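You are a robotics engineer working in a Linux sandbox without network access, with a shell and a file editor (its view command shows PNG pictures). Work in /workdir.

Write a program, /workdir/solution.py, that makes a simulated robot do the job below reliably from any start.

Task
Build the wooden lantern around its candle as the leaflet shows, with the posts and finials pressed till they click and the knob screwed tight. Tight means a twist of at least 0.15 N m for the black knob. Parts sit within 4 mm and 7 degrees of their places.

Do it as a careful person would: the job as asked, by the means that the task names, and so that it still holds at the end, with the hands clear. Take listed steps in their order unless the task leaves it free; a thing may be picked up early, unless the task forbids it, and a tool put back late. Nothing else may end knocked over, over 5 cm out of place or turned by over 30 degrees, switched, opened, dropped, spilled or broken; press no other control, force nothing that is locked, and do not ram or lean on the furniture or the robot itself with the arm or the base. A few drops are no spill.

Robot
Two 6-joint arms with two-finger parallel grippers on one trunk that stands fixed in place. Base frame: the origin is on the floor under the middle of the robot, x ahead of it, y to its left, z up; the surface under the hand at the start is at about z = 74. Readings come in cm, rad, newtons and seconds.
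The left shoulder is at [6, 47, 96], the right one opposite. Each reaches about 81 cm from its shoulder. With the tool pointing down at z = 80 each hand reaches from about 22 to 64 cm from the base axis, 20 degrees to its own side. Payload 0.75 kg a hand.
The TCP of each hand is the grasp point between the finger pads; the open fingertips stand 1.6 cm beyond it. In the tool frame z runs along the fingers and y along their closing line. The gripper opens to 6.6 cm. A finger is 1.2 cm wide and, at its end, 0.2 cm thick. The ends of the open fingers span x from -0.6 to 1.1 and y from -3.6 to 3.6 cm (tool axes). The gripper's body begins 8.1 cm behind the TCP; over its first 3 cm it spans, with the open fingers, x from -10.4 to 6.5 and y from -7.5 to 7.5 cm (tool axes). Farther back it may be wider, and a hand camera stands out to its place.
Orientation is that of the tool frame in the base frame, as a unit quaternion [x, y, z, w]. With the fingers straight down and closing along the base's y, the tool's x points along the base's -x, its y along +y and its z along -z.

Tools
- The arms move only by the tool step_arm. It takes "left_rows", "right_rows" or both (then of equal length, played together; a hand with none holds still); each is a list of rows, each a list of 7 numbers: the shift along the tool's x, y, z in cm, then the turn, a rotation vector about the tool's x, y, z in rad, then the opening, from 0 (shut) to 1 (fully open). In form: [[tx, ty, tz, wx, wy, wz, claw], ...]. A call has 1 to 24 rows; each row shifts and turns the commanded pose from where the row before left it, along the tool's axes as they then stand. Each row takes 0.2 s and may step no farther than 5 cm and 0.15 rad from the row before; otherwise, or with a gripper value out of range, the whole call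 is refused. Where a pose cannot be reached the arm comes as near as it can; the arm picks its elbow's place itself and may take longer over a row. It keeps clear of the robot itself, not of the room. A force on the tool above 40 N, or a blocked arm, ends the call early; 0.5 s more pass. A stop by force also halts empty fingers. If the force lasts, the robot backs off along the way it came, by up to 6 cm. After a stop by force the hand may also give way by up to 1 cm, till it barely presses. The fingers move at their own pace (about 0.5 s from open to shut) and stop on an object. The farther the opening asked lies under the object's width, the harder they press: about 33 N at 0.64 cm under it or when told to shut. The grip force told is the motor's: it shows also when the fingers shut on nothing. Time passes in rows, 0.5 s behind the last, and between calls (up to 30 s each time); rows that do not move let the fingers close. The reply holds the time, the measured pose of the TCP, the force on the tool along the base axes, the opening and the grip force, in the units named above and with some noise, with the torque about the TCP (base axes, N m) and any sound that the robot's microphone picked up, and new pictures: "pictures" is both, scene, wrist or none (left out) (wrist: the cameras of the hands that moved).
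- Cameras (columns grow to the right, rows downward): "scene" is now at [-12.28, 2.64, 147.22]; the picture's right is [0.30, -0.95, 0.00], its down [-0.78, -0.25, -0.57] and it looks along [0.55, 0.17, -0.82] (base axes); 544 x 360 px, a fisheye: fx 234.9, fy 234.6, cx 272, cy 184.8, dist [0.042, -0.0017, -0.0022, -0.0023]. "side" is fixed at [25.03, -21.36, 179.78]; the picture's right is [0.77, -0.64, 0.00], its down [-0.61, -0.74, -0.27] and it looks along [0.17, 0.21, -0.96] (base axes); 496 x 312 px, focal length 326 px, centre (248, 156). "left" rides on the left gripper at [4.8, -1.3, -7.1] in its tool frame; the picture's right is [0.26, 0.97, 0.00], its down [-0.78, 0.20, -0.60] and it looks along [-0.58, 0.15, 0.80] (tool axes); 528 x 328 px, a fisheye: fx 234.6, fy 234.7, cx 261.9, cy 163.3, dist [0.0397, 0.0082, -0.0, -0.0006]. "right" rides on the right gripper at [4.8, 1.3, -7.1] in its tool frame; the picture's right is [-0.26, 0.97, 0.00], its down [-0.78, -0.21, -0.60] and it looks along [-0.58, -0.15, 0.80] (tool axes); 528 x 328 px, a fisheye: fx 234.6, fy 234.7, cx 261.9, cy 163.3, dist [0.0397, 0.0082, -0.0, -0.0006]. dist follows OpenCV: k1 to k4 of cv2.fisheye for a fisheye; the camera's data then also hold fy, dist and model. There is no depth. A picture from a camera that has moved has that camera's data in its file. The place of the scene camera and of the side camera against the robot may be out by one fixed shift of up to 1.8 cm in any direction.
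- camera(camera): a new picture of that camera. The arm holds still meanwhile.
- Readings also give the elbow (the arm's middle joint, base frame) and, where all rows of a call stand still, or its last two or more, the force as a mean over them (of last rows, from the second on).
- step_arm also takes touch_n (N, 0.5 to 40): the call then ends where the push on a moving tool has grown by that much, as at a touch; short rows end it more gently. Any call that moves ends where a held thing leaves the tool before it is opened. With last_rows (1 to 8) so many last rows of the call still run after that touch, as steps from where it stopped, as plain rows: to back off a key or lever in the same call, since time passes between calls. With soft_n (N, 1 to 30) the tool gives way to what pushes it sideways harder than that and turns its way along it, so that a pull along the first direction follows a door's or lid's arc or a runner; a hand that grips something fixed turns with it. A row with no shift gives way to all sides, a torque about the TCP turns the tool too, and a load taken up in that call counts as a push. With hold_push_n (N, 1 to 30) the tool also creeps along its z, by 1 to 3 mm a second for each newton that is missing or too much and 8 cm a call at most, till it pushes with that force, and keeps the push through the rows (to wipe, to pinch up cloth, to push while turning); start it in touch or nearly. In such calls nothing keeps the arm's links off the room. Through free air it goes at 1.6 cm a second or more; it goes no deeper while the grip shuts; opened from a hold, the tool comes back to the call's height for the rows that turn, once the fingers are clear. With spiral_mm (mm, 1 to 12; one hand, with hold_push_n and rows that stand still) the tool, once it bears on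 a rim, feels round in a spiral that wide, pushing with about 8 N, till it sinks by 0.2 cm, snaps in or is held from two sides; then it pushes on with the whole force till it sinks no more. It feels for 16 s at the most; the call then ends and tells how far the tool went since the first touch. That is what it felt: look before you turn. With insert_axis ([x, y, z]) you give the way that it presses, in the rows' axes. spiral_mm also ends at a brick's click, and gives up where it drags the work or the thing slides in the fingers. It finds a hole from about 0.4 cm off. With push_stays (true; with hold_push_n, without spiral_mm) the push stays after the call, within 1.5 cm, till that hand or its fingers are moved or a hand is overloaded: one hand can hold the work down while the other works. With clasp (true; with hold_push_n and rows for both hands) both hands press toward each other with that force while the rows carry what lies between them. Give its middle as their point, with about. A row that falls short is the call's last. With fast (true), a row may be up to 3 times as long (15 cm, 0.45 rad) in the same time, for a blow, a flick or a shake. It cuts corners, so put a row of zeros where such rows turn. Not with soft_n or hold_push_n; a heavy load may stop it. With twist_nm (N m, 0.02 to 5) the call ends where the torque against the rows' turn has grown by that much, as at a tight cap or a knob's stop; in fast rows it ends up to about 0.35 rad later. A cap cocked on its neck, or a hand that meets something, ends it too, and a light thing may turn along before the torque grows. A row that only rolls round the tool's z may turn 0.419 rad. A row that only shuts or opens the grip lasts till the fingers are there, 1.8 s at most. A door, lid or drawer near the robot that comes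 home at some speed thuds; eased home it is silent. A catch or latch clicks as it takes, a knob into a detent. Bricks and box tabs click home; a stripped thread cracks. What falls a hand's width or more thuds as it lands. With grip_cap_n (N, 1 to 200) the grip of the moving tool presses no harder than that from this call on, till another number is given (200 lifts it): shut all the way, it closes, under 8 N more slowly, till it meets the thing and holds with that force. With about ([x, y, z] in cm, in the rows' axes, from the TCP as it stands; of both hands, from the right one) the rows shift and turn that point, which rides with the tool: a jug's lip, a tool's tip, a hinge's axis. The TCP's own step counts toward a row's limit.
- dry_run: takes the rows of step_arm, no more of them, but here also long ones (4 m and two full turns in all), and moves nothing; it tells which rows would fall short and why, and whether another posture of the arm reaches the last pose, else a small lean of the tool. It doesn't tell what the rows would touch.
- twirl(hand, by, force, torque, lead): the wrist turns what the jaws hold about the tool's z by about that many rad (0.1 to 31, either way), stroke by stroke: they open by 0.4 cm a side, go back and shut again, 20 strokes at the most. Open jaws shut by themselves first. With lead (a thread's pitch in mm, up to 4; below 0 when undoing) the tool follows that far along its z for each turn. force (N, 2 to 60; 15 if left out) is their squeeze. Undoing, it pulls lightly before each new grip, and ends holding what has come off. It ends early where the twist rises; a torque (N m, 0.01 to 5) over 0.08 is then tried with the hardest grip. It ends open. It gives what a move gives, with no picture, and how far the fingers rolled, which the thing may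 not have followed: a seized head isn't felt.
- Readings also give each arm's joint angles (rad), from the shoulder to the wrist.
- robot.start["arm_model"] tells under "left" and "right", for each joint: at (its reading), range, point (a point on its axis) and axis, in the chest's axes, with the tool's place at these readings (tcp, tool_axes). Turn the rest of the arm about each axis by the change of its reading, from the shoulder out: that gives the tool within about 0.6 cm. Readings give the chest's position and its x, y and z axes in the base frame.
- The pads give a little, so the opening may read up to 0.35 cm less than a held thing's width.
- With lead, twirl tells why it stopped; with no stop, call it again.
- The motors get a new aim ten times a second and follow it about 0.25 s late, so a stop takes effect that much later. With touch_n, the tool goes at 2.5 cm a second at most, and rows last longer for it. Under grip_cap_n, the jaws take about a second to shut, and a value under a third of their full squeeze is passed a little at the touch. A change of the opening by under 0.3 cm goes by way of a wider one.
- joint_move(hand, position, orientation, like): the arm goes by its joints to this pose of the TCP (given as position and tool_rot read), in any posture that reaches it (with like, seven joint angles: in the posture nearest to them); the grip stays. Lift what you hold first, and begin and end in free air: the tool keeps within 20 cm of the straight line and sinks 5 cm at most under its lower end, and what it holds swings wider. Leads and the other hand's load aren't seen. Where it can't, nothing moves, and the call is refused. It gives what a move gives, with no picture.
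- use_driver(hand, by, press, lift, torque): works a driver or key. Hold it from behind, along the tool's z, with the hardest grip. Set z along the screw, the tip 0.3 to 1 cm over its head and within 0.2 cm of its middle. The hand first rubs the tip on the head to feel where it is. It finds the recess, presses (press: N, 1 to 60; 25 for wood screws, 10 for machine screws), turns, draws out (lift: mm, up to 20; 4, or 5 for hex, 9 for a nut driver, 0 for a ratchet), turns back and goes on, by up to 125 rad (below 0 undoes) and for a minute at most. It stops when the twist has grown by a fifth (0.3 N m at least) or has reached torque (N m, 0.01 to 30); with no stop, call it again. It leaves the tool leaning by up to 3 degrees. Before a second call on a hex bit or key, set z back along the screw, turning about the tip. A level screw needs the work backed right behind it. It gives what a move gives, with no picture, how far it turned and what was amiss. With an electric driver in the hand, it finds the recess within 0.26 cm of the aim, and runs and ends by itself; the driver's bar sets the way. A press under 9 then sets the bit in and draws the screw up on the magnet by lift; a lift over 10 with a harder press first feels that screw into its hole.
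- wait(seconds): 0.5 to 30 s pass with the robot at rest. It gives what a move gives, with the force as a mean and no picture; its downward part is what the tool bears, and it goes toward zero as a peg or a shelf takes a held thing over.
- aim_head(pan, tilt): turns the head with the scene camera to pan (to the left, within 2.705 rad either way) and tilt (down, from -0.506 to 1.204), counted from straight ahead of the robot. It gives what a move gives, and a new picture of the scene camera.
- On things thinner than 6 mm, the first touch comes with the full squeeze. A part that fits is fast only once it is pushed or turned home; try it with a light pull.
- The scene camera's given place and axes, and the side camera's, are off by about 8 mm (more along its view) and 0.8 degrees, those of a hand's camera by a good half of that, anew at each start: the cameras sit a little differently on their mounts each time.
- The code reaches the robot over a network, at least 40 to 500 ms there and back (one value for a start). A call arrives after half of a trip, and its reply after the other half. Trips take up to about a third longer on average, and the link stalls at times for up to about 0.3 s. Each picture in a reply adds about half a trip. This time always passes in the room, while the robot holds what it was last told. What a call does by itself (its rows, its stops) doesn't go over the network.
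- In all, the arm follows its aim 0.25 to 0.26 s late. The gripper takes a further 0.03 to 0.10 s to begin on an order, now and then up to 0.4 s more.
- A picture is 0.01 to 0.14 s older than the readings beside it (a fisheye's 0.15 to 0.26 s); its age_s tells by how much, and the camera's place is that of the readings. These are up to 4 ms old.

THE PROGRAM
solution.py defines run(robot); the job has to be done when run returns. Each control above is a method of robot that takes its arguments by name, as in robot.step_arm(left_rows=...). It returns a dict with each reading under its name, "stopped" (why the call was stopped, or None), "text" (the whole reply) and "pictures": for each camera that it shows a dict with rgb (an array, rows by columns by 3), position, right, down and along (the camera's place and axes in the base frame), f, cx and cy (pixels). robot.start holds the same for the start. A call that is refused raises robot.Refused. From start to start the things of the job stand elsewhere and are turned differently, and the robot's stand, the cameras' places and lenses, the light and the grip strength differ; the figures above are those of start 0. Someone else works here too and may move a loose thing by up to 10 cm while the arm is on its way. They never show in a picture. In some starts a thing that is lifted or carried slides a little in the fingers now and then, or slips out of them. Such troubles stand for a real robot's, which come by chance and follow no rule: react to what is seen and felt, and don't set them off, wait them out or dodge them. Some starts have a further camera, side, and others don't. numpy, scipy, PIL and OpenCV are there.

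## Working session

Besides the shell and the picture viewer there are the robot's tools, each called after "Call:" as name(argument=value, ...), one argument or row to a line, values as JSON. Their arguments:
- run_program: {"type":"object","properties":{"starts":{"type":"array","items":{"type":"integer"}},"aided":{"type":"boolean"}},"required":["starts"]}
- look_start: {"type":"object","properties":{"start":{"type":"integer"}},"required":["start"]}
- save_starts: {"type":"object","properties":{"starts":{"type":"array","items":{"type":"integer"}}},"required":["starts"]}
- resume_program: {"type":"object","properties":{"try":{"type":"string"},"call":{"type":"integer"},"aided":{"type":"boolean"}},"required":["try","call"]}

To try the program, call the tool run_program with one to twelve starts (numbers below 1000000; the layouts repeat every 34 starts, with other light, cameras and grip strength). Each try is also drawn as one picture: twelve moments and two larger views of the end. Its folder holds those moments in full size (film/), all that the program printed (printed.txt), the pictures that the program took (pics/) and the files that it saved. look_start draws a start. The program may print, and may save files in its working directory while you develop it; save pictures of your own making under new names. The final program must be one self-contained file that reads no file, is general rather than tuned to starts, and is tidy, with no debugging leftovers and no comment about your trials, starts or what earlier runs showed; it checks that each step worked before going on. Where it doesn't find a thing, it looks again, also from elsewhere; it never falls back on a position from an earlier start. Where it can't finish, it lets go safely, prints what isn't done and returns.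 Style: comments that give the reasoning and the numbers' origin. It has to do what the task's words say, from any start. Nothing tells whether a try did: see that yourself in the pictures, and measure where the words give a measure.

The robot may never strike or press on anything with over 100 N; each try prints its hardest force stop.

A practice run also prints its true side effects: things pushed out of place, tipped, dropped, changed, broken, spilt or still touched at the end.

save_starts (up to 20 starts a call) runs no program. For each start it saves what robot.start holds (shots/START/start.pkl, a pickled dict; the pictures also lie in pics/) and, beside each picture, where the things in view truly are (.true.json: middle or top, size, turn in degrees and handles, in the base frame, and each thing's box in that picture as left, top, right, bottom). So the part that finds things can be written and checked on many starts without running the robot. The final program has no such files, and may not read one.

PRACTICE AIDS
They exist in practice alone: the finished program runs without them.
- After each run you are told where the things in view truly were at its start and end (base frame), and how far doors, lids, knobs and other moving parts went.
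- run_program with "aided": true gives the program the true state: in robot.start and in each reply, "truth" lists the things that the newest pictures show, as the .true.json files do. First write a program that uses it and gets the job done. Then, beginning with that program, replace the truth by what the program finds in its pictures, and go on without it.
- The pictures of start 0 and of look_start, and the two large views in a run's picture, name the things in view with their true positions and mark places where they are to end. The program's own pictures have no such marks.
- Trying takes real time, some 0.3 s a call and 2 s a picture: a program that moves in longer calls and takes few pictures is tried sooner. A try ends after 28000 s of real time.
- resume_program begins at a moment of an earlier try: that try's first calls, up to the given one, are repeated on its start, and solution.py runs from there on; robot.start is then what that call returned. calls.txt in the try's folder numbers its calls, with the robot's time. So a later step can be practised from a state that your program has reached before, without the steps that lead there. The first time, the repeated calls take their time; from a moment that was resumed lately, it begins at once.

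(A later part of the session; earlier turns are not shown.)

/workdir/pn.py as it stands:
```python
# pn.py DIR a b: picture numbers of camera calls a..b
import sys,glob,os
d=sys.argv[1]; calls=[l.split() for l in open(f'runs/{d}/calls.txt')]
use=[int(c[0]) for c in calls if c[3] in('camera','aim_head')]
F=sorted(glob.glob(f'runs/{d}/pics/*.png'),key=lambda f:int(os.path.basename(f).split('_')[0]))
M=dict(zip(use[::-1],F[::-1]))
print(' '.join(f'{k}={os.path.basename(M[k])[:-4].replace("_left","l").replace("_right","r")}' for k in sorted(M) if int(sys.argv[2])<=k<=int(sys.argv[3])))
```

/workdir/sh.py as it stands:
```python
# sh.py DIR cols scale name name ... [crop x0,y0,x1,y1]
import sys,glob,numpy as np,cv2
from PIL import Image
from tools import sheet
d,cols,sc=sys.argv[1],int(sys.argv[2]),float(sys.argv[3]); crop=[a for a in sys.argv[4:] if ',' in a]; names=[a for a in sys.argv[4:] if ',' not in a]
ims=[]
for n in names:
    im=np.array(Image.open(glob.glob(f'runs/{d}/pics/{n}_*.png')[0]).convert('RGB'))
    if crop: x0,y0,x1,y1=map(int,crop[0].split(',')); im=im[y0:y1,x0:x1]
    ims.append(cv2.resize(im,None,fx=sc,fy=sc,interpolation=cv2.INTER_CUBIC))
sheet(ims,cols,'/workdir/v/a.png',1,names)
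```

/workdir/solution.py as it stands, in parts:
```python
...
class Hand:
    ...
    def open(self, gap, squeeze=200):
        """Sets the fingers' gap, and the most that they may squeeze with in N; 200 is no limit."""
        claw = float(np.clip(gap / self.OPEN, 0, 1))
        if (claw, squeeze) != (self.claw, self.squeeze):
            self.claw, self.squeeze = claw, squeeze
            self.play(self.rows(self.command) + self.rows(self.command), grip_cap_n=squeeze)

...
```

```bash
cd /workdir; sed -n 1,45p solution.py; echo ......; grep -n -i -E "start [0-9]|starts|trial|\brun [0-9]|\bruns\b|earlier|debug|todo:|open\(|pickle|truth|print\(|measured|tried" solution.py | grep -v "hand.open\|self.open\|def open" | cut -c1-190; awk '{ if (length($0)>140) n++ } END {print n " lines over 140"}' solution.py
```

```text
"""Builds the wooden lantern with two soft arms and their hand cameras.

The fits are far tighter than the arms' readings are true. So the outlines of all parts are matched
to each picture, and one filter estimates the parts' poses together with the errors of arms and
cameras. The base is first slid to where both hands reach it. Then, in the leaflet's order, one hand
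brings each part while the other one watches; clicks are listened for and the knob's twist is read.

Lengths are in cm and angles in rad, in the robot's base frame; a pose is a 4 x 4 matrix.
"""
import contextlib
import copy
import functools
import itertools
import re

import cv2
import numpy as np
from scipy.linalg import block_diag
from scipy.sparse.csgraph import dijkstra
from scipy.spatial.transform import Rotation

cv2.setNumThreads(1)

HANDS = ('left', 'right')
TABLE = 74.0                      # the task's height of the work surface
UP = np.array([0.0, 0.0, 1.0])
QUARTERS = [k * np.pi / 2 for k in range(4)]


class Trouble(Exception):
    """A step did not work; the caller may look again and repeat it."""


class Missing(Trouble):
    """A thing is not where it was thought to be."""

    def __init__(self, thing):
        super().__init__(f'the {thing.kind} is not where it was')
        self.thing = thing


# ---------------------------------------------------------------- poses

def turn(vector):
    return cv2.Rodrigues(np.asarray(vector, float))[0]
......
328:# The kit's sizes, measured from close pictures of its parts. Each part's origin is the middle of
394:# A finger in the tool frame, measured from the hand cameras' pictures, with y counted outward from
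806:        """Fits the pose of a hand's earlier picture to what has been learnt since. That teaches nothing else."""
1170:    """Finds a way through the room for one hand, as straight runs of its joints."""
1208:        chance, runs = np.random.default_rng(0), {}
1212:            costs = np.array([[runs[a.tobytes(), b.tobytes()][1] if (a.tobytes(), b.tobytes()) in runs
1215:            while True:   # only the runs of the cheapest way are tried out, till one holds no surprise
1223:                if all(key in runs for key in keys):
1224:                    return [q for key in keys for q in runs[key][0]]
1226:                    if key not in runs:
1227:                        runs[key] = self.run(stops[i], stops[j], least)
1228:                        costs[i, j] = runs[key][1]
1247:    # The leads in rad, measured on these arms: the middle between both directions and half their
1252:    STIFFNESS = np.array([70, 265, 240, 70, 190, 20])   # N m a rad, measured by pressing
1583:        Each comes with its three likeliest steps, and the share of its edges below which these are tried.
1627:        starts = [old] + [shifted(old, 8 * about_z(angle)[0]) for angle in np.arange(6) * np.pi / 3]   # it goes by up to 10 cm
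1629:        for start in starts:
1696:    def least_seen(self, pictures, tried, near):
1704:        for target in tried:
1787:def footprint(kind):
2006:        finder, ground, options = self.bench.finder, footprint(part.kind), []
2044:        """Where to build: the base starts too far out for an upright tool, which the knob needs."""
2046:        room, ground = Room(self.bench.placed([base] + loose)), footprint('base')
2071:        return room.gap(upright([*T[:2, 3], TABLE], yaw_of(T)), footprint(kind), upward=100) > 1.0
2163:            print(f'The fingers closed to {hand.gap} cm on the {part.kind}.')
2240:        rim only swings in the fingers. So it is aimed in free air and tried with a light touch,
2261:            if not free:   # it may have come up over an earlier rim again
2654:            print(f'Trouble: {trouble}')
2670:        print('Not done: ' + ', '.join(self.todo) if self.todo else 'The lantern is built.')
2 lines over 140
```

```bash
cd /workdir; sed -n 650,690p runs/032_start182/calls.txt | tr '\n' ';'; echo; python pn.py 032_start182 645 695; P=$(python pn.py 032_start182 652 682 | tr ' ' '\n' | sed 's/.*=//; s/[lr]$//' | head -12 | tr '\n' ' '); python sh.py 032_start182 3 1 $P; grep -n "#" solution.py | sed 's/^\([0-9]*\):.*# /\1 /' | grep -v -- "-----" | cut -c1-170
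```

```text
650 1091.9 s step_arm;651 1092.0 s camera;652 1092.2 s camera;653 1098.1 s step_arm;654 1098.3 s camera;655 1099.6 s step_arm;656 1102.0 s step_arm;657 1102.2 s camera;658 1104.1 s step_arm;659 1104.2 s camera;660 1105.7 s step_arm;661 1106.9 s step_arm;662 1108.5 s step_arm;663 1108.7 s camera;664 1110.2 s step_arm;665 1111.6 s step_arm;666 1111.7 s camera;667 1112.7 s step_arm;668 1113.7 s step_arm;669 1115.5 s step_arm;670 1116.8 s step_arm;671 1117.6 s joint_move;672 1119.9 s step_arm;673 1120.0 s camera;674 1121.4 s step_arm;675 1123.9 s step_arm;676 1124.0 s camera;677 1125.8 s step_arm;678 1126.0 s camera;679 1127.3 s step_arm;680 1127.4 s camera;681 1129.0 s step_arm;682 1129.1 s camera;683 1130.4 s step_arm;684 1132.4 s step_arm;685 1132.6 s camera;686 1138.3 s step_arm;687 1140.6 s step_arm;688 1140.7 s camera;689 1141.0 s camera;690 1143.8 s step_arm;
646=700r 647=701l 651=705r 652=706l 654=708r 657=711r 659=713r 663=718r 666=721r 673=728r 676=731r 678=733r 680=735r 682=737r 685=740r 688=743r 689=744l 692=747r 693=748l 695=750r
25 the task's height of the work surface
132 Link lengths and joint ranges are those of robot.start['arm_model'], with the signs of the
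133 right arm; the third of the seven readings belongs to a joint that these arms do not have.
173 the tool's axes along the forearm's
183 the shoulder's stop bounds the reach
222 keeps off the corners
303 a point on a solid's own surface must not count as behind it
317 A cylinder is a ball without end that is cut flat.
328 The kit's sizes, measured from close pictures of its parts. Each part's origin is the middle of
329 its underside.
340 along and across the left tray
353 a groove in each face
370 the rim is rounded
379 The robot's own stand, with the margin at which the arms refuse to go nearer.
383 The gripper behind its fingers, within the span that the task gives: the rail, the bracket,
384 the camera and the wrist.
394 A finger in the tool frame, measured from the hand cameras' pictures, with y counted outward from
395 its inner face. Its tip, knuckle, bulge and root are each given as z, both ends in x, and thickness.
440 counted from the first pixel's middle
445 the lens's circle
448 Colour steps count half as much again as brightness steps: shadows make none.
450 whole numbers save memory
462 trays, wood and floor are all more yellow than the table
467 The cast belongs to the camera, the brightness also to the view.
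513 a fisheye bends the edges
534 not seen end on
536 very near, the error of the camera's place is too large
537 The edges of a face that is only grazed run into the outline, and black on black shows none.
558 Points nearer than 4 px to each other read the same pixels and so count for less.
584 from afar only the border of the colour can be told from other edges
604 Blur and glare swell or shrink an outline by about 0.3 px; a seventh unknown takes that up.
609 However many points agree, no picture fixes a thing better than to a third of a pixel.
617 an edge that is farther off counts as missing
628 blur swells the whole outline alike
681 the table's colour in each of its pictures
755 The farthest, in pixels, that a thing's edges are sought: large plain things can be followed
756 from far off, small ones would be mistaken for their neighbours.
846 what is hidden changes with larger steps
877 A thing whose edges are mostly missing is not where it was thought; it must not pull at the rest.
889 the parts that have no rack
908 For each kind: its colour, the height at which it is widest, that width, and whether it is round.
915 all of the table that either arm can reach
916 the weight of the faintest view that counts in full; one from 30 cm above has 1
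920 stands in for a guess while it is tested
921 the table's front edge, as x = front[0] + front[1] * y
938 the projection is smooth, so every fourth cell is enough
946 near and steep counts most
1056 the guess is without the flame
1079 tall things hide small ones
1143 gaps wider than this are not told apart
1194 soft joints sway by a centimetre or two
1215 only the runs of the cheapest way are tried out, till one holds no surprise
1247 The leads in rad, measured on these arms: the middle between both directions and half their
1248 difference, each as a constant and as a share of the joint's load.
1251 of a lead from move to move
1252 N m a rad, measured by pressing
1253 the step of the joint readings
1261 the task's mounting error
1264 each joint's last direction, and the one towards the seat at hand
1265 for each joint: more sag, more play
1271 aims miss by some 10 px
1290 less than that is the readings' own noise
1293 against a forward roll
1496 The right hand's first views, mirrored for the left: the TCP from the middle between the
1497 trays, tilt and roll. The first shows both trays and the base; then the roll changes by
1498 degrees, so that each view's error is small by what the ones before have taught.
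1501 in the tool frame: over and between the fingertips
1502 about as far as a hand's camera follows edges
1571 hiding edges must not pay
1589 Pictures hardly show how far a post has slid along itself; that is left to the touch.
1597 the task's error
1619 the nearest that the wall stands
1627 it goes by up to 10 cm
1671 What is still missing after a few more views is hidden, and is sought again when it is needed.
1700 nothing shows under or behind these
1750 For each kind: the height at which it is gripped, how far the fingertips reach beyond that, its
1751 width there, and how many turns about its axis leave it the same (24 stands for round).
1752 The base is lifted by its centre peg and the roof by its square one.
1799 Tilting must not bring the lower corner of a fingertip, which is 0.96 wide, any lower.
1801 Fingers tilted this far would meet a post: they let a panel slide down the last of its way.
1802 Holding it nearer to its side then gains reach, which is all that such a tilt is for.
1805 the knob is turned about the tool's own axis
1807 Tilted back, the camera is right over the part and sees nothing of a tall one's lower end.
1814 the base's peg is round
1815 Tilted back, the camera would come down on a post's top.
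1817 in a tray's corner it can only be pinched above the rim
1819 on its side it is held from across its axis
1832 a part that seems lower than this is past all that could hold it up
1902 the pads close about level
1914 strokes need a tool that is upright or nearly, and the first should be a long one
1948 what setting a part down on the way costs
1961 A panel can lean in its rack's slot, which brings the farthest one within reach.
1971 Looking ahead, a part that has no way on from anywhere is at least put out of the way.
2016 the best of each 4.5 cm square
2018 What lies may be stood up; a finial takes no more room if it is laid down another way round.
2031 A part that its own side's hand cannot put in has to change hands. A panel cannot, as it does not stand.
2052 No press on a post may tip the base over the table's edge.
2078 N m as the motors read it: the task's 0.15, and 0.03 for the last joint's own friction
2079 of the screw
2080 rad; the knob's thread is some 0.8 cm or 40 rad long
2084 the plan at work, and where its part was taken
2085 the places from which the part at hand was watched in vain
2097 The part's lower end and all round it, seen across the view of the hand's own camera.
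2100 it hides the whole lantern from the hand's own camera
2104 the hand's own camera can do without it
2149 a finger has landed on something beside the part
2158 fingers that strike a rounded part can squeeze it upwards
2165 The pads centre the part between them and turn it flat against them.
2182 a post's height is felt, and pictures would only blur it
2210 by that much the hand trails when it touches
2228 the roof's weight holds the soft arm back by some 0.4 cm
2244 the posts' grooves are flared for 0.2 cm
2261 it may have come up over an earlier rim again
2266 shaken, it slides down the flare
2272 A part that catches though it looks right is seen wrongly by a little; the aim then roams.
2333 friction alone can hold the arm up, and the thread only takes a knob that rests on it
2523 things that are not where they were thought to be, and those that once were not
2524 for a kind that is missing, the place to look at first
2543 the fingers will tell if it is in its seat
2546 it may have moved with its rack's tray
2559 It may have been moved to a place that was well seen at first, or been taken for another part of its colour.
2580 it may have hidden something
2599 Tall things go first, and what lies in the way before what only has to change hands.
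2620 with its peg covered, it stays where it has got to
2630 the task's 4 mm
2632 A part that is down and stays silent when it is pressed a second time has clicked unheard.
```

View /workdir/v/a.png

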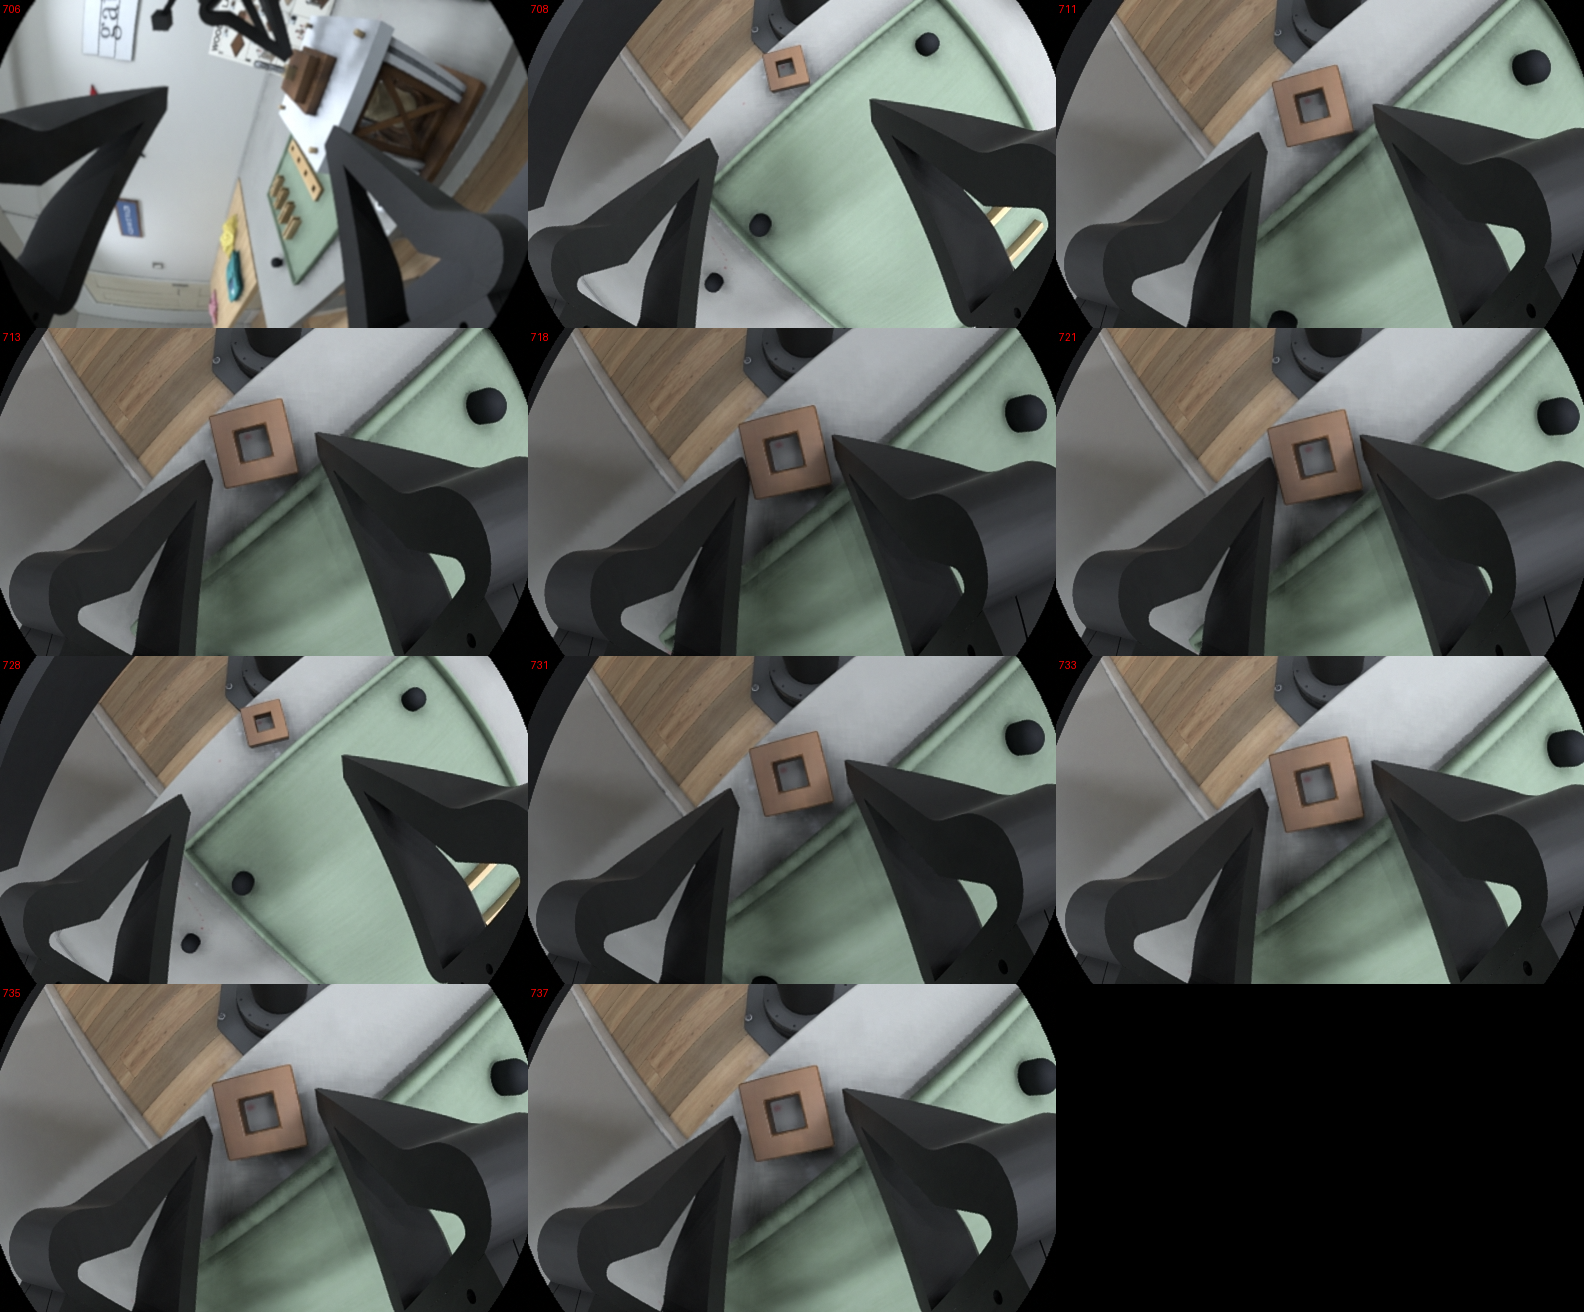

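```bash
cd /workdir; grep -n "def clicked" -A8 solution.py; python - <<'E'
c=[l.split() for l in open('/workdir/runs/032_start201/calls.txt')]
t=[float(x[1]) for x in c]
print(' '.join((f'\n[{i+1}]' if i%20==0 else '')+('c' if x[3]=='camera' else f'{t[i]-t[i-1]:.1f}') for i,x in enumerate(c) if 140<=i<460))
E
python pn.py 032_start201 140 460 | fold -w 200
```

```text
1515:    def clicked(self):
1516-        """A post or finial snaps as it goes home, and pops if it is drawn out again."""
1517-        return [sound for sound in self.heard if sound in ('snap', 'pop')][-1:] == ['snap']
1518-
1519-    def other(self, hand):
1520-        return self.hands['left' if hand.side == 'right' else 'right']
1521-
1522-    def visible(self):
1523-        """The things whose shapes are known well enough to steer by."""

[141]c 1.4 2.0 c 5.8 2.2 c c 2.9 c c 2.0 1.4 c c 1.3 2.0 1.3 c c 
[161]4.7 3.1 c 1.4 1.7 c 3.4 c 1.3 2.5 c 6.1 5.4 0.8 c c 2.9 1.4 1.4 1.4 
[181]1.5 2.7 2.6 c c 1.8 c c 2.7 c c 1.8 c c 2.7 c c 1.8 c c 
[201]2.7 c c 1.8 c c 2.8 c c 1.8 c c 2.8 c c 2.8 c c 1.8 c 
[221]c 2.8 c c 1.8 2.2 2.0 3.0 1.2 3.0 1.3 c c 6.9 3.8 5.8 2.2 c 1.4 1.7 
[241]c 3.4 c 1.3 c c 2.2 1.2 3.0 1.2 6.4 5.4 0.8 3.7 c 1.3 1.7 c 3.3 c 
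[261]1.2 c 1.3 c 1.7 2.5 c 5.8 3.0 c c 2.7 1.4 1.4 1.4 1.5 2.6 c c 1.9 
[281]2.3 2.0 1.0 3.0 1.2 6.6 5.4 2.6 5.0 c 1.4 1.6 c 3.4 c 1.3 2.4 c 4.2 c 
[301]c 2.8 1.4 1.5 1.5 1.4 1.6 2.6 c c 2.8 c c 2.7 c c 1.7 c c 2.8 
[321]c c 1.7 c c 2.4 2.0 1.2 3.1 1.2 6.3 2.8 4.6 c 1.3 1.7 c 3.3 c 1.1 
[341]c 1.3 2.4 c 5.8 1.4 c c 2.7 1.5 1.5 1.5 1.4 2.6 c c 2.8 c c 1.8 
[361]2.2 2.0 1.2 3.1 1.2 3.8 5.6 4.3 c 1.6 2.4 c 2.0 c 1.4 2.0 c 6.2 5.4 1.0 
[381]c c 2.9 c c 3.0 2.6 c c 2.8 2.6 2.8 c c 2.9 c c 3.1 c c 
[401]2.8 c c 3.2 c c 2.0 1.4 1.6 2.0 2.0 2.0 2.1 2.0 1.2 c c 1.4 1.8 1.4 
[421]c c 3.7 5.9 5.4 0.9 c 1.6 2.5 c 2.0 c 1.3 2.1 c 5.8 1.6 c c 2.8 
[441]c c 2.8 c c 2.8 c c 1.9 1.4 1.7 2.0 2.1 2.0 2.0 2.0 1.2 c c 1.4
141=168r 144=171r 147=174r 148=175l 150=178r 151=179l 154=182r 155=183l 159=187r 160=188l 163=192l 166=195l 168=197l 171=200l 175=205l 176=206r 184=215l 185=216r 187=218l 188=219r 190=221l 191=222r 19
3=224l 194=225r 196=227l 197=228r 199=230l 200=231r 202=234l 203=235r 205=237l 206=238r 208=240l 209=241r 211=243l 212=244r 214=246l 215=247r 217=249l 218=250r 220=252l 221=253r 223=256l 224=257r 232=
265l 233=266r 238=272r 241=275r 243=277r 245=279r 246=280l 255=291l 258=294l 260=296l 262=298l 264=300l 267=303l 270=306l 271=307r 278=315l 279=316r 290=328l 293=331l 295=333l 298=336l 300=339l 301=34
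0r 309=348l 310=349r 312=351l 313=352r 315=354l 316=355r 318=357l 319=358r 321=360l 322=361r 324=363l 325=364r 334=374l 337=377l 339=380l 341=382l 344=385l 347=388l 348=389r 355=396l 356=397r 358=399l
 359=400r 369=411l 372=414l 374=416l 377=419l 381=424l 382=425r 384=427l 385=428r 388=431l 389=432r 393=436l 394=437r 396=439l 397=440r 399=442l 400=443r 402=446l 403=447r 405=449l 406=450r 416=460l 4
17=461r 421=465l 422=466r 427=472l 430=475l 432=477l 435=480l 438=483l 439=484r 441=486l 442=487r 444=489l 445=490r 447=492l 448=493r 458=504l 459=505r
```

```bash
cd /workdir; python sh.py 032_start201 3 1 256 265 279 257 266 280
```

```text
(no output)
```

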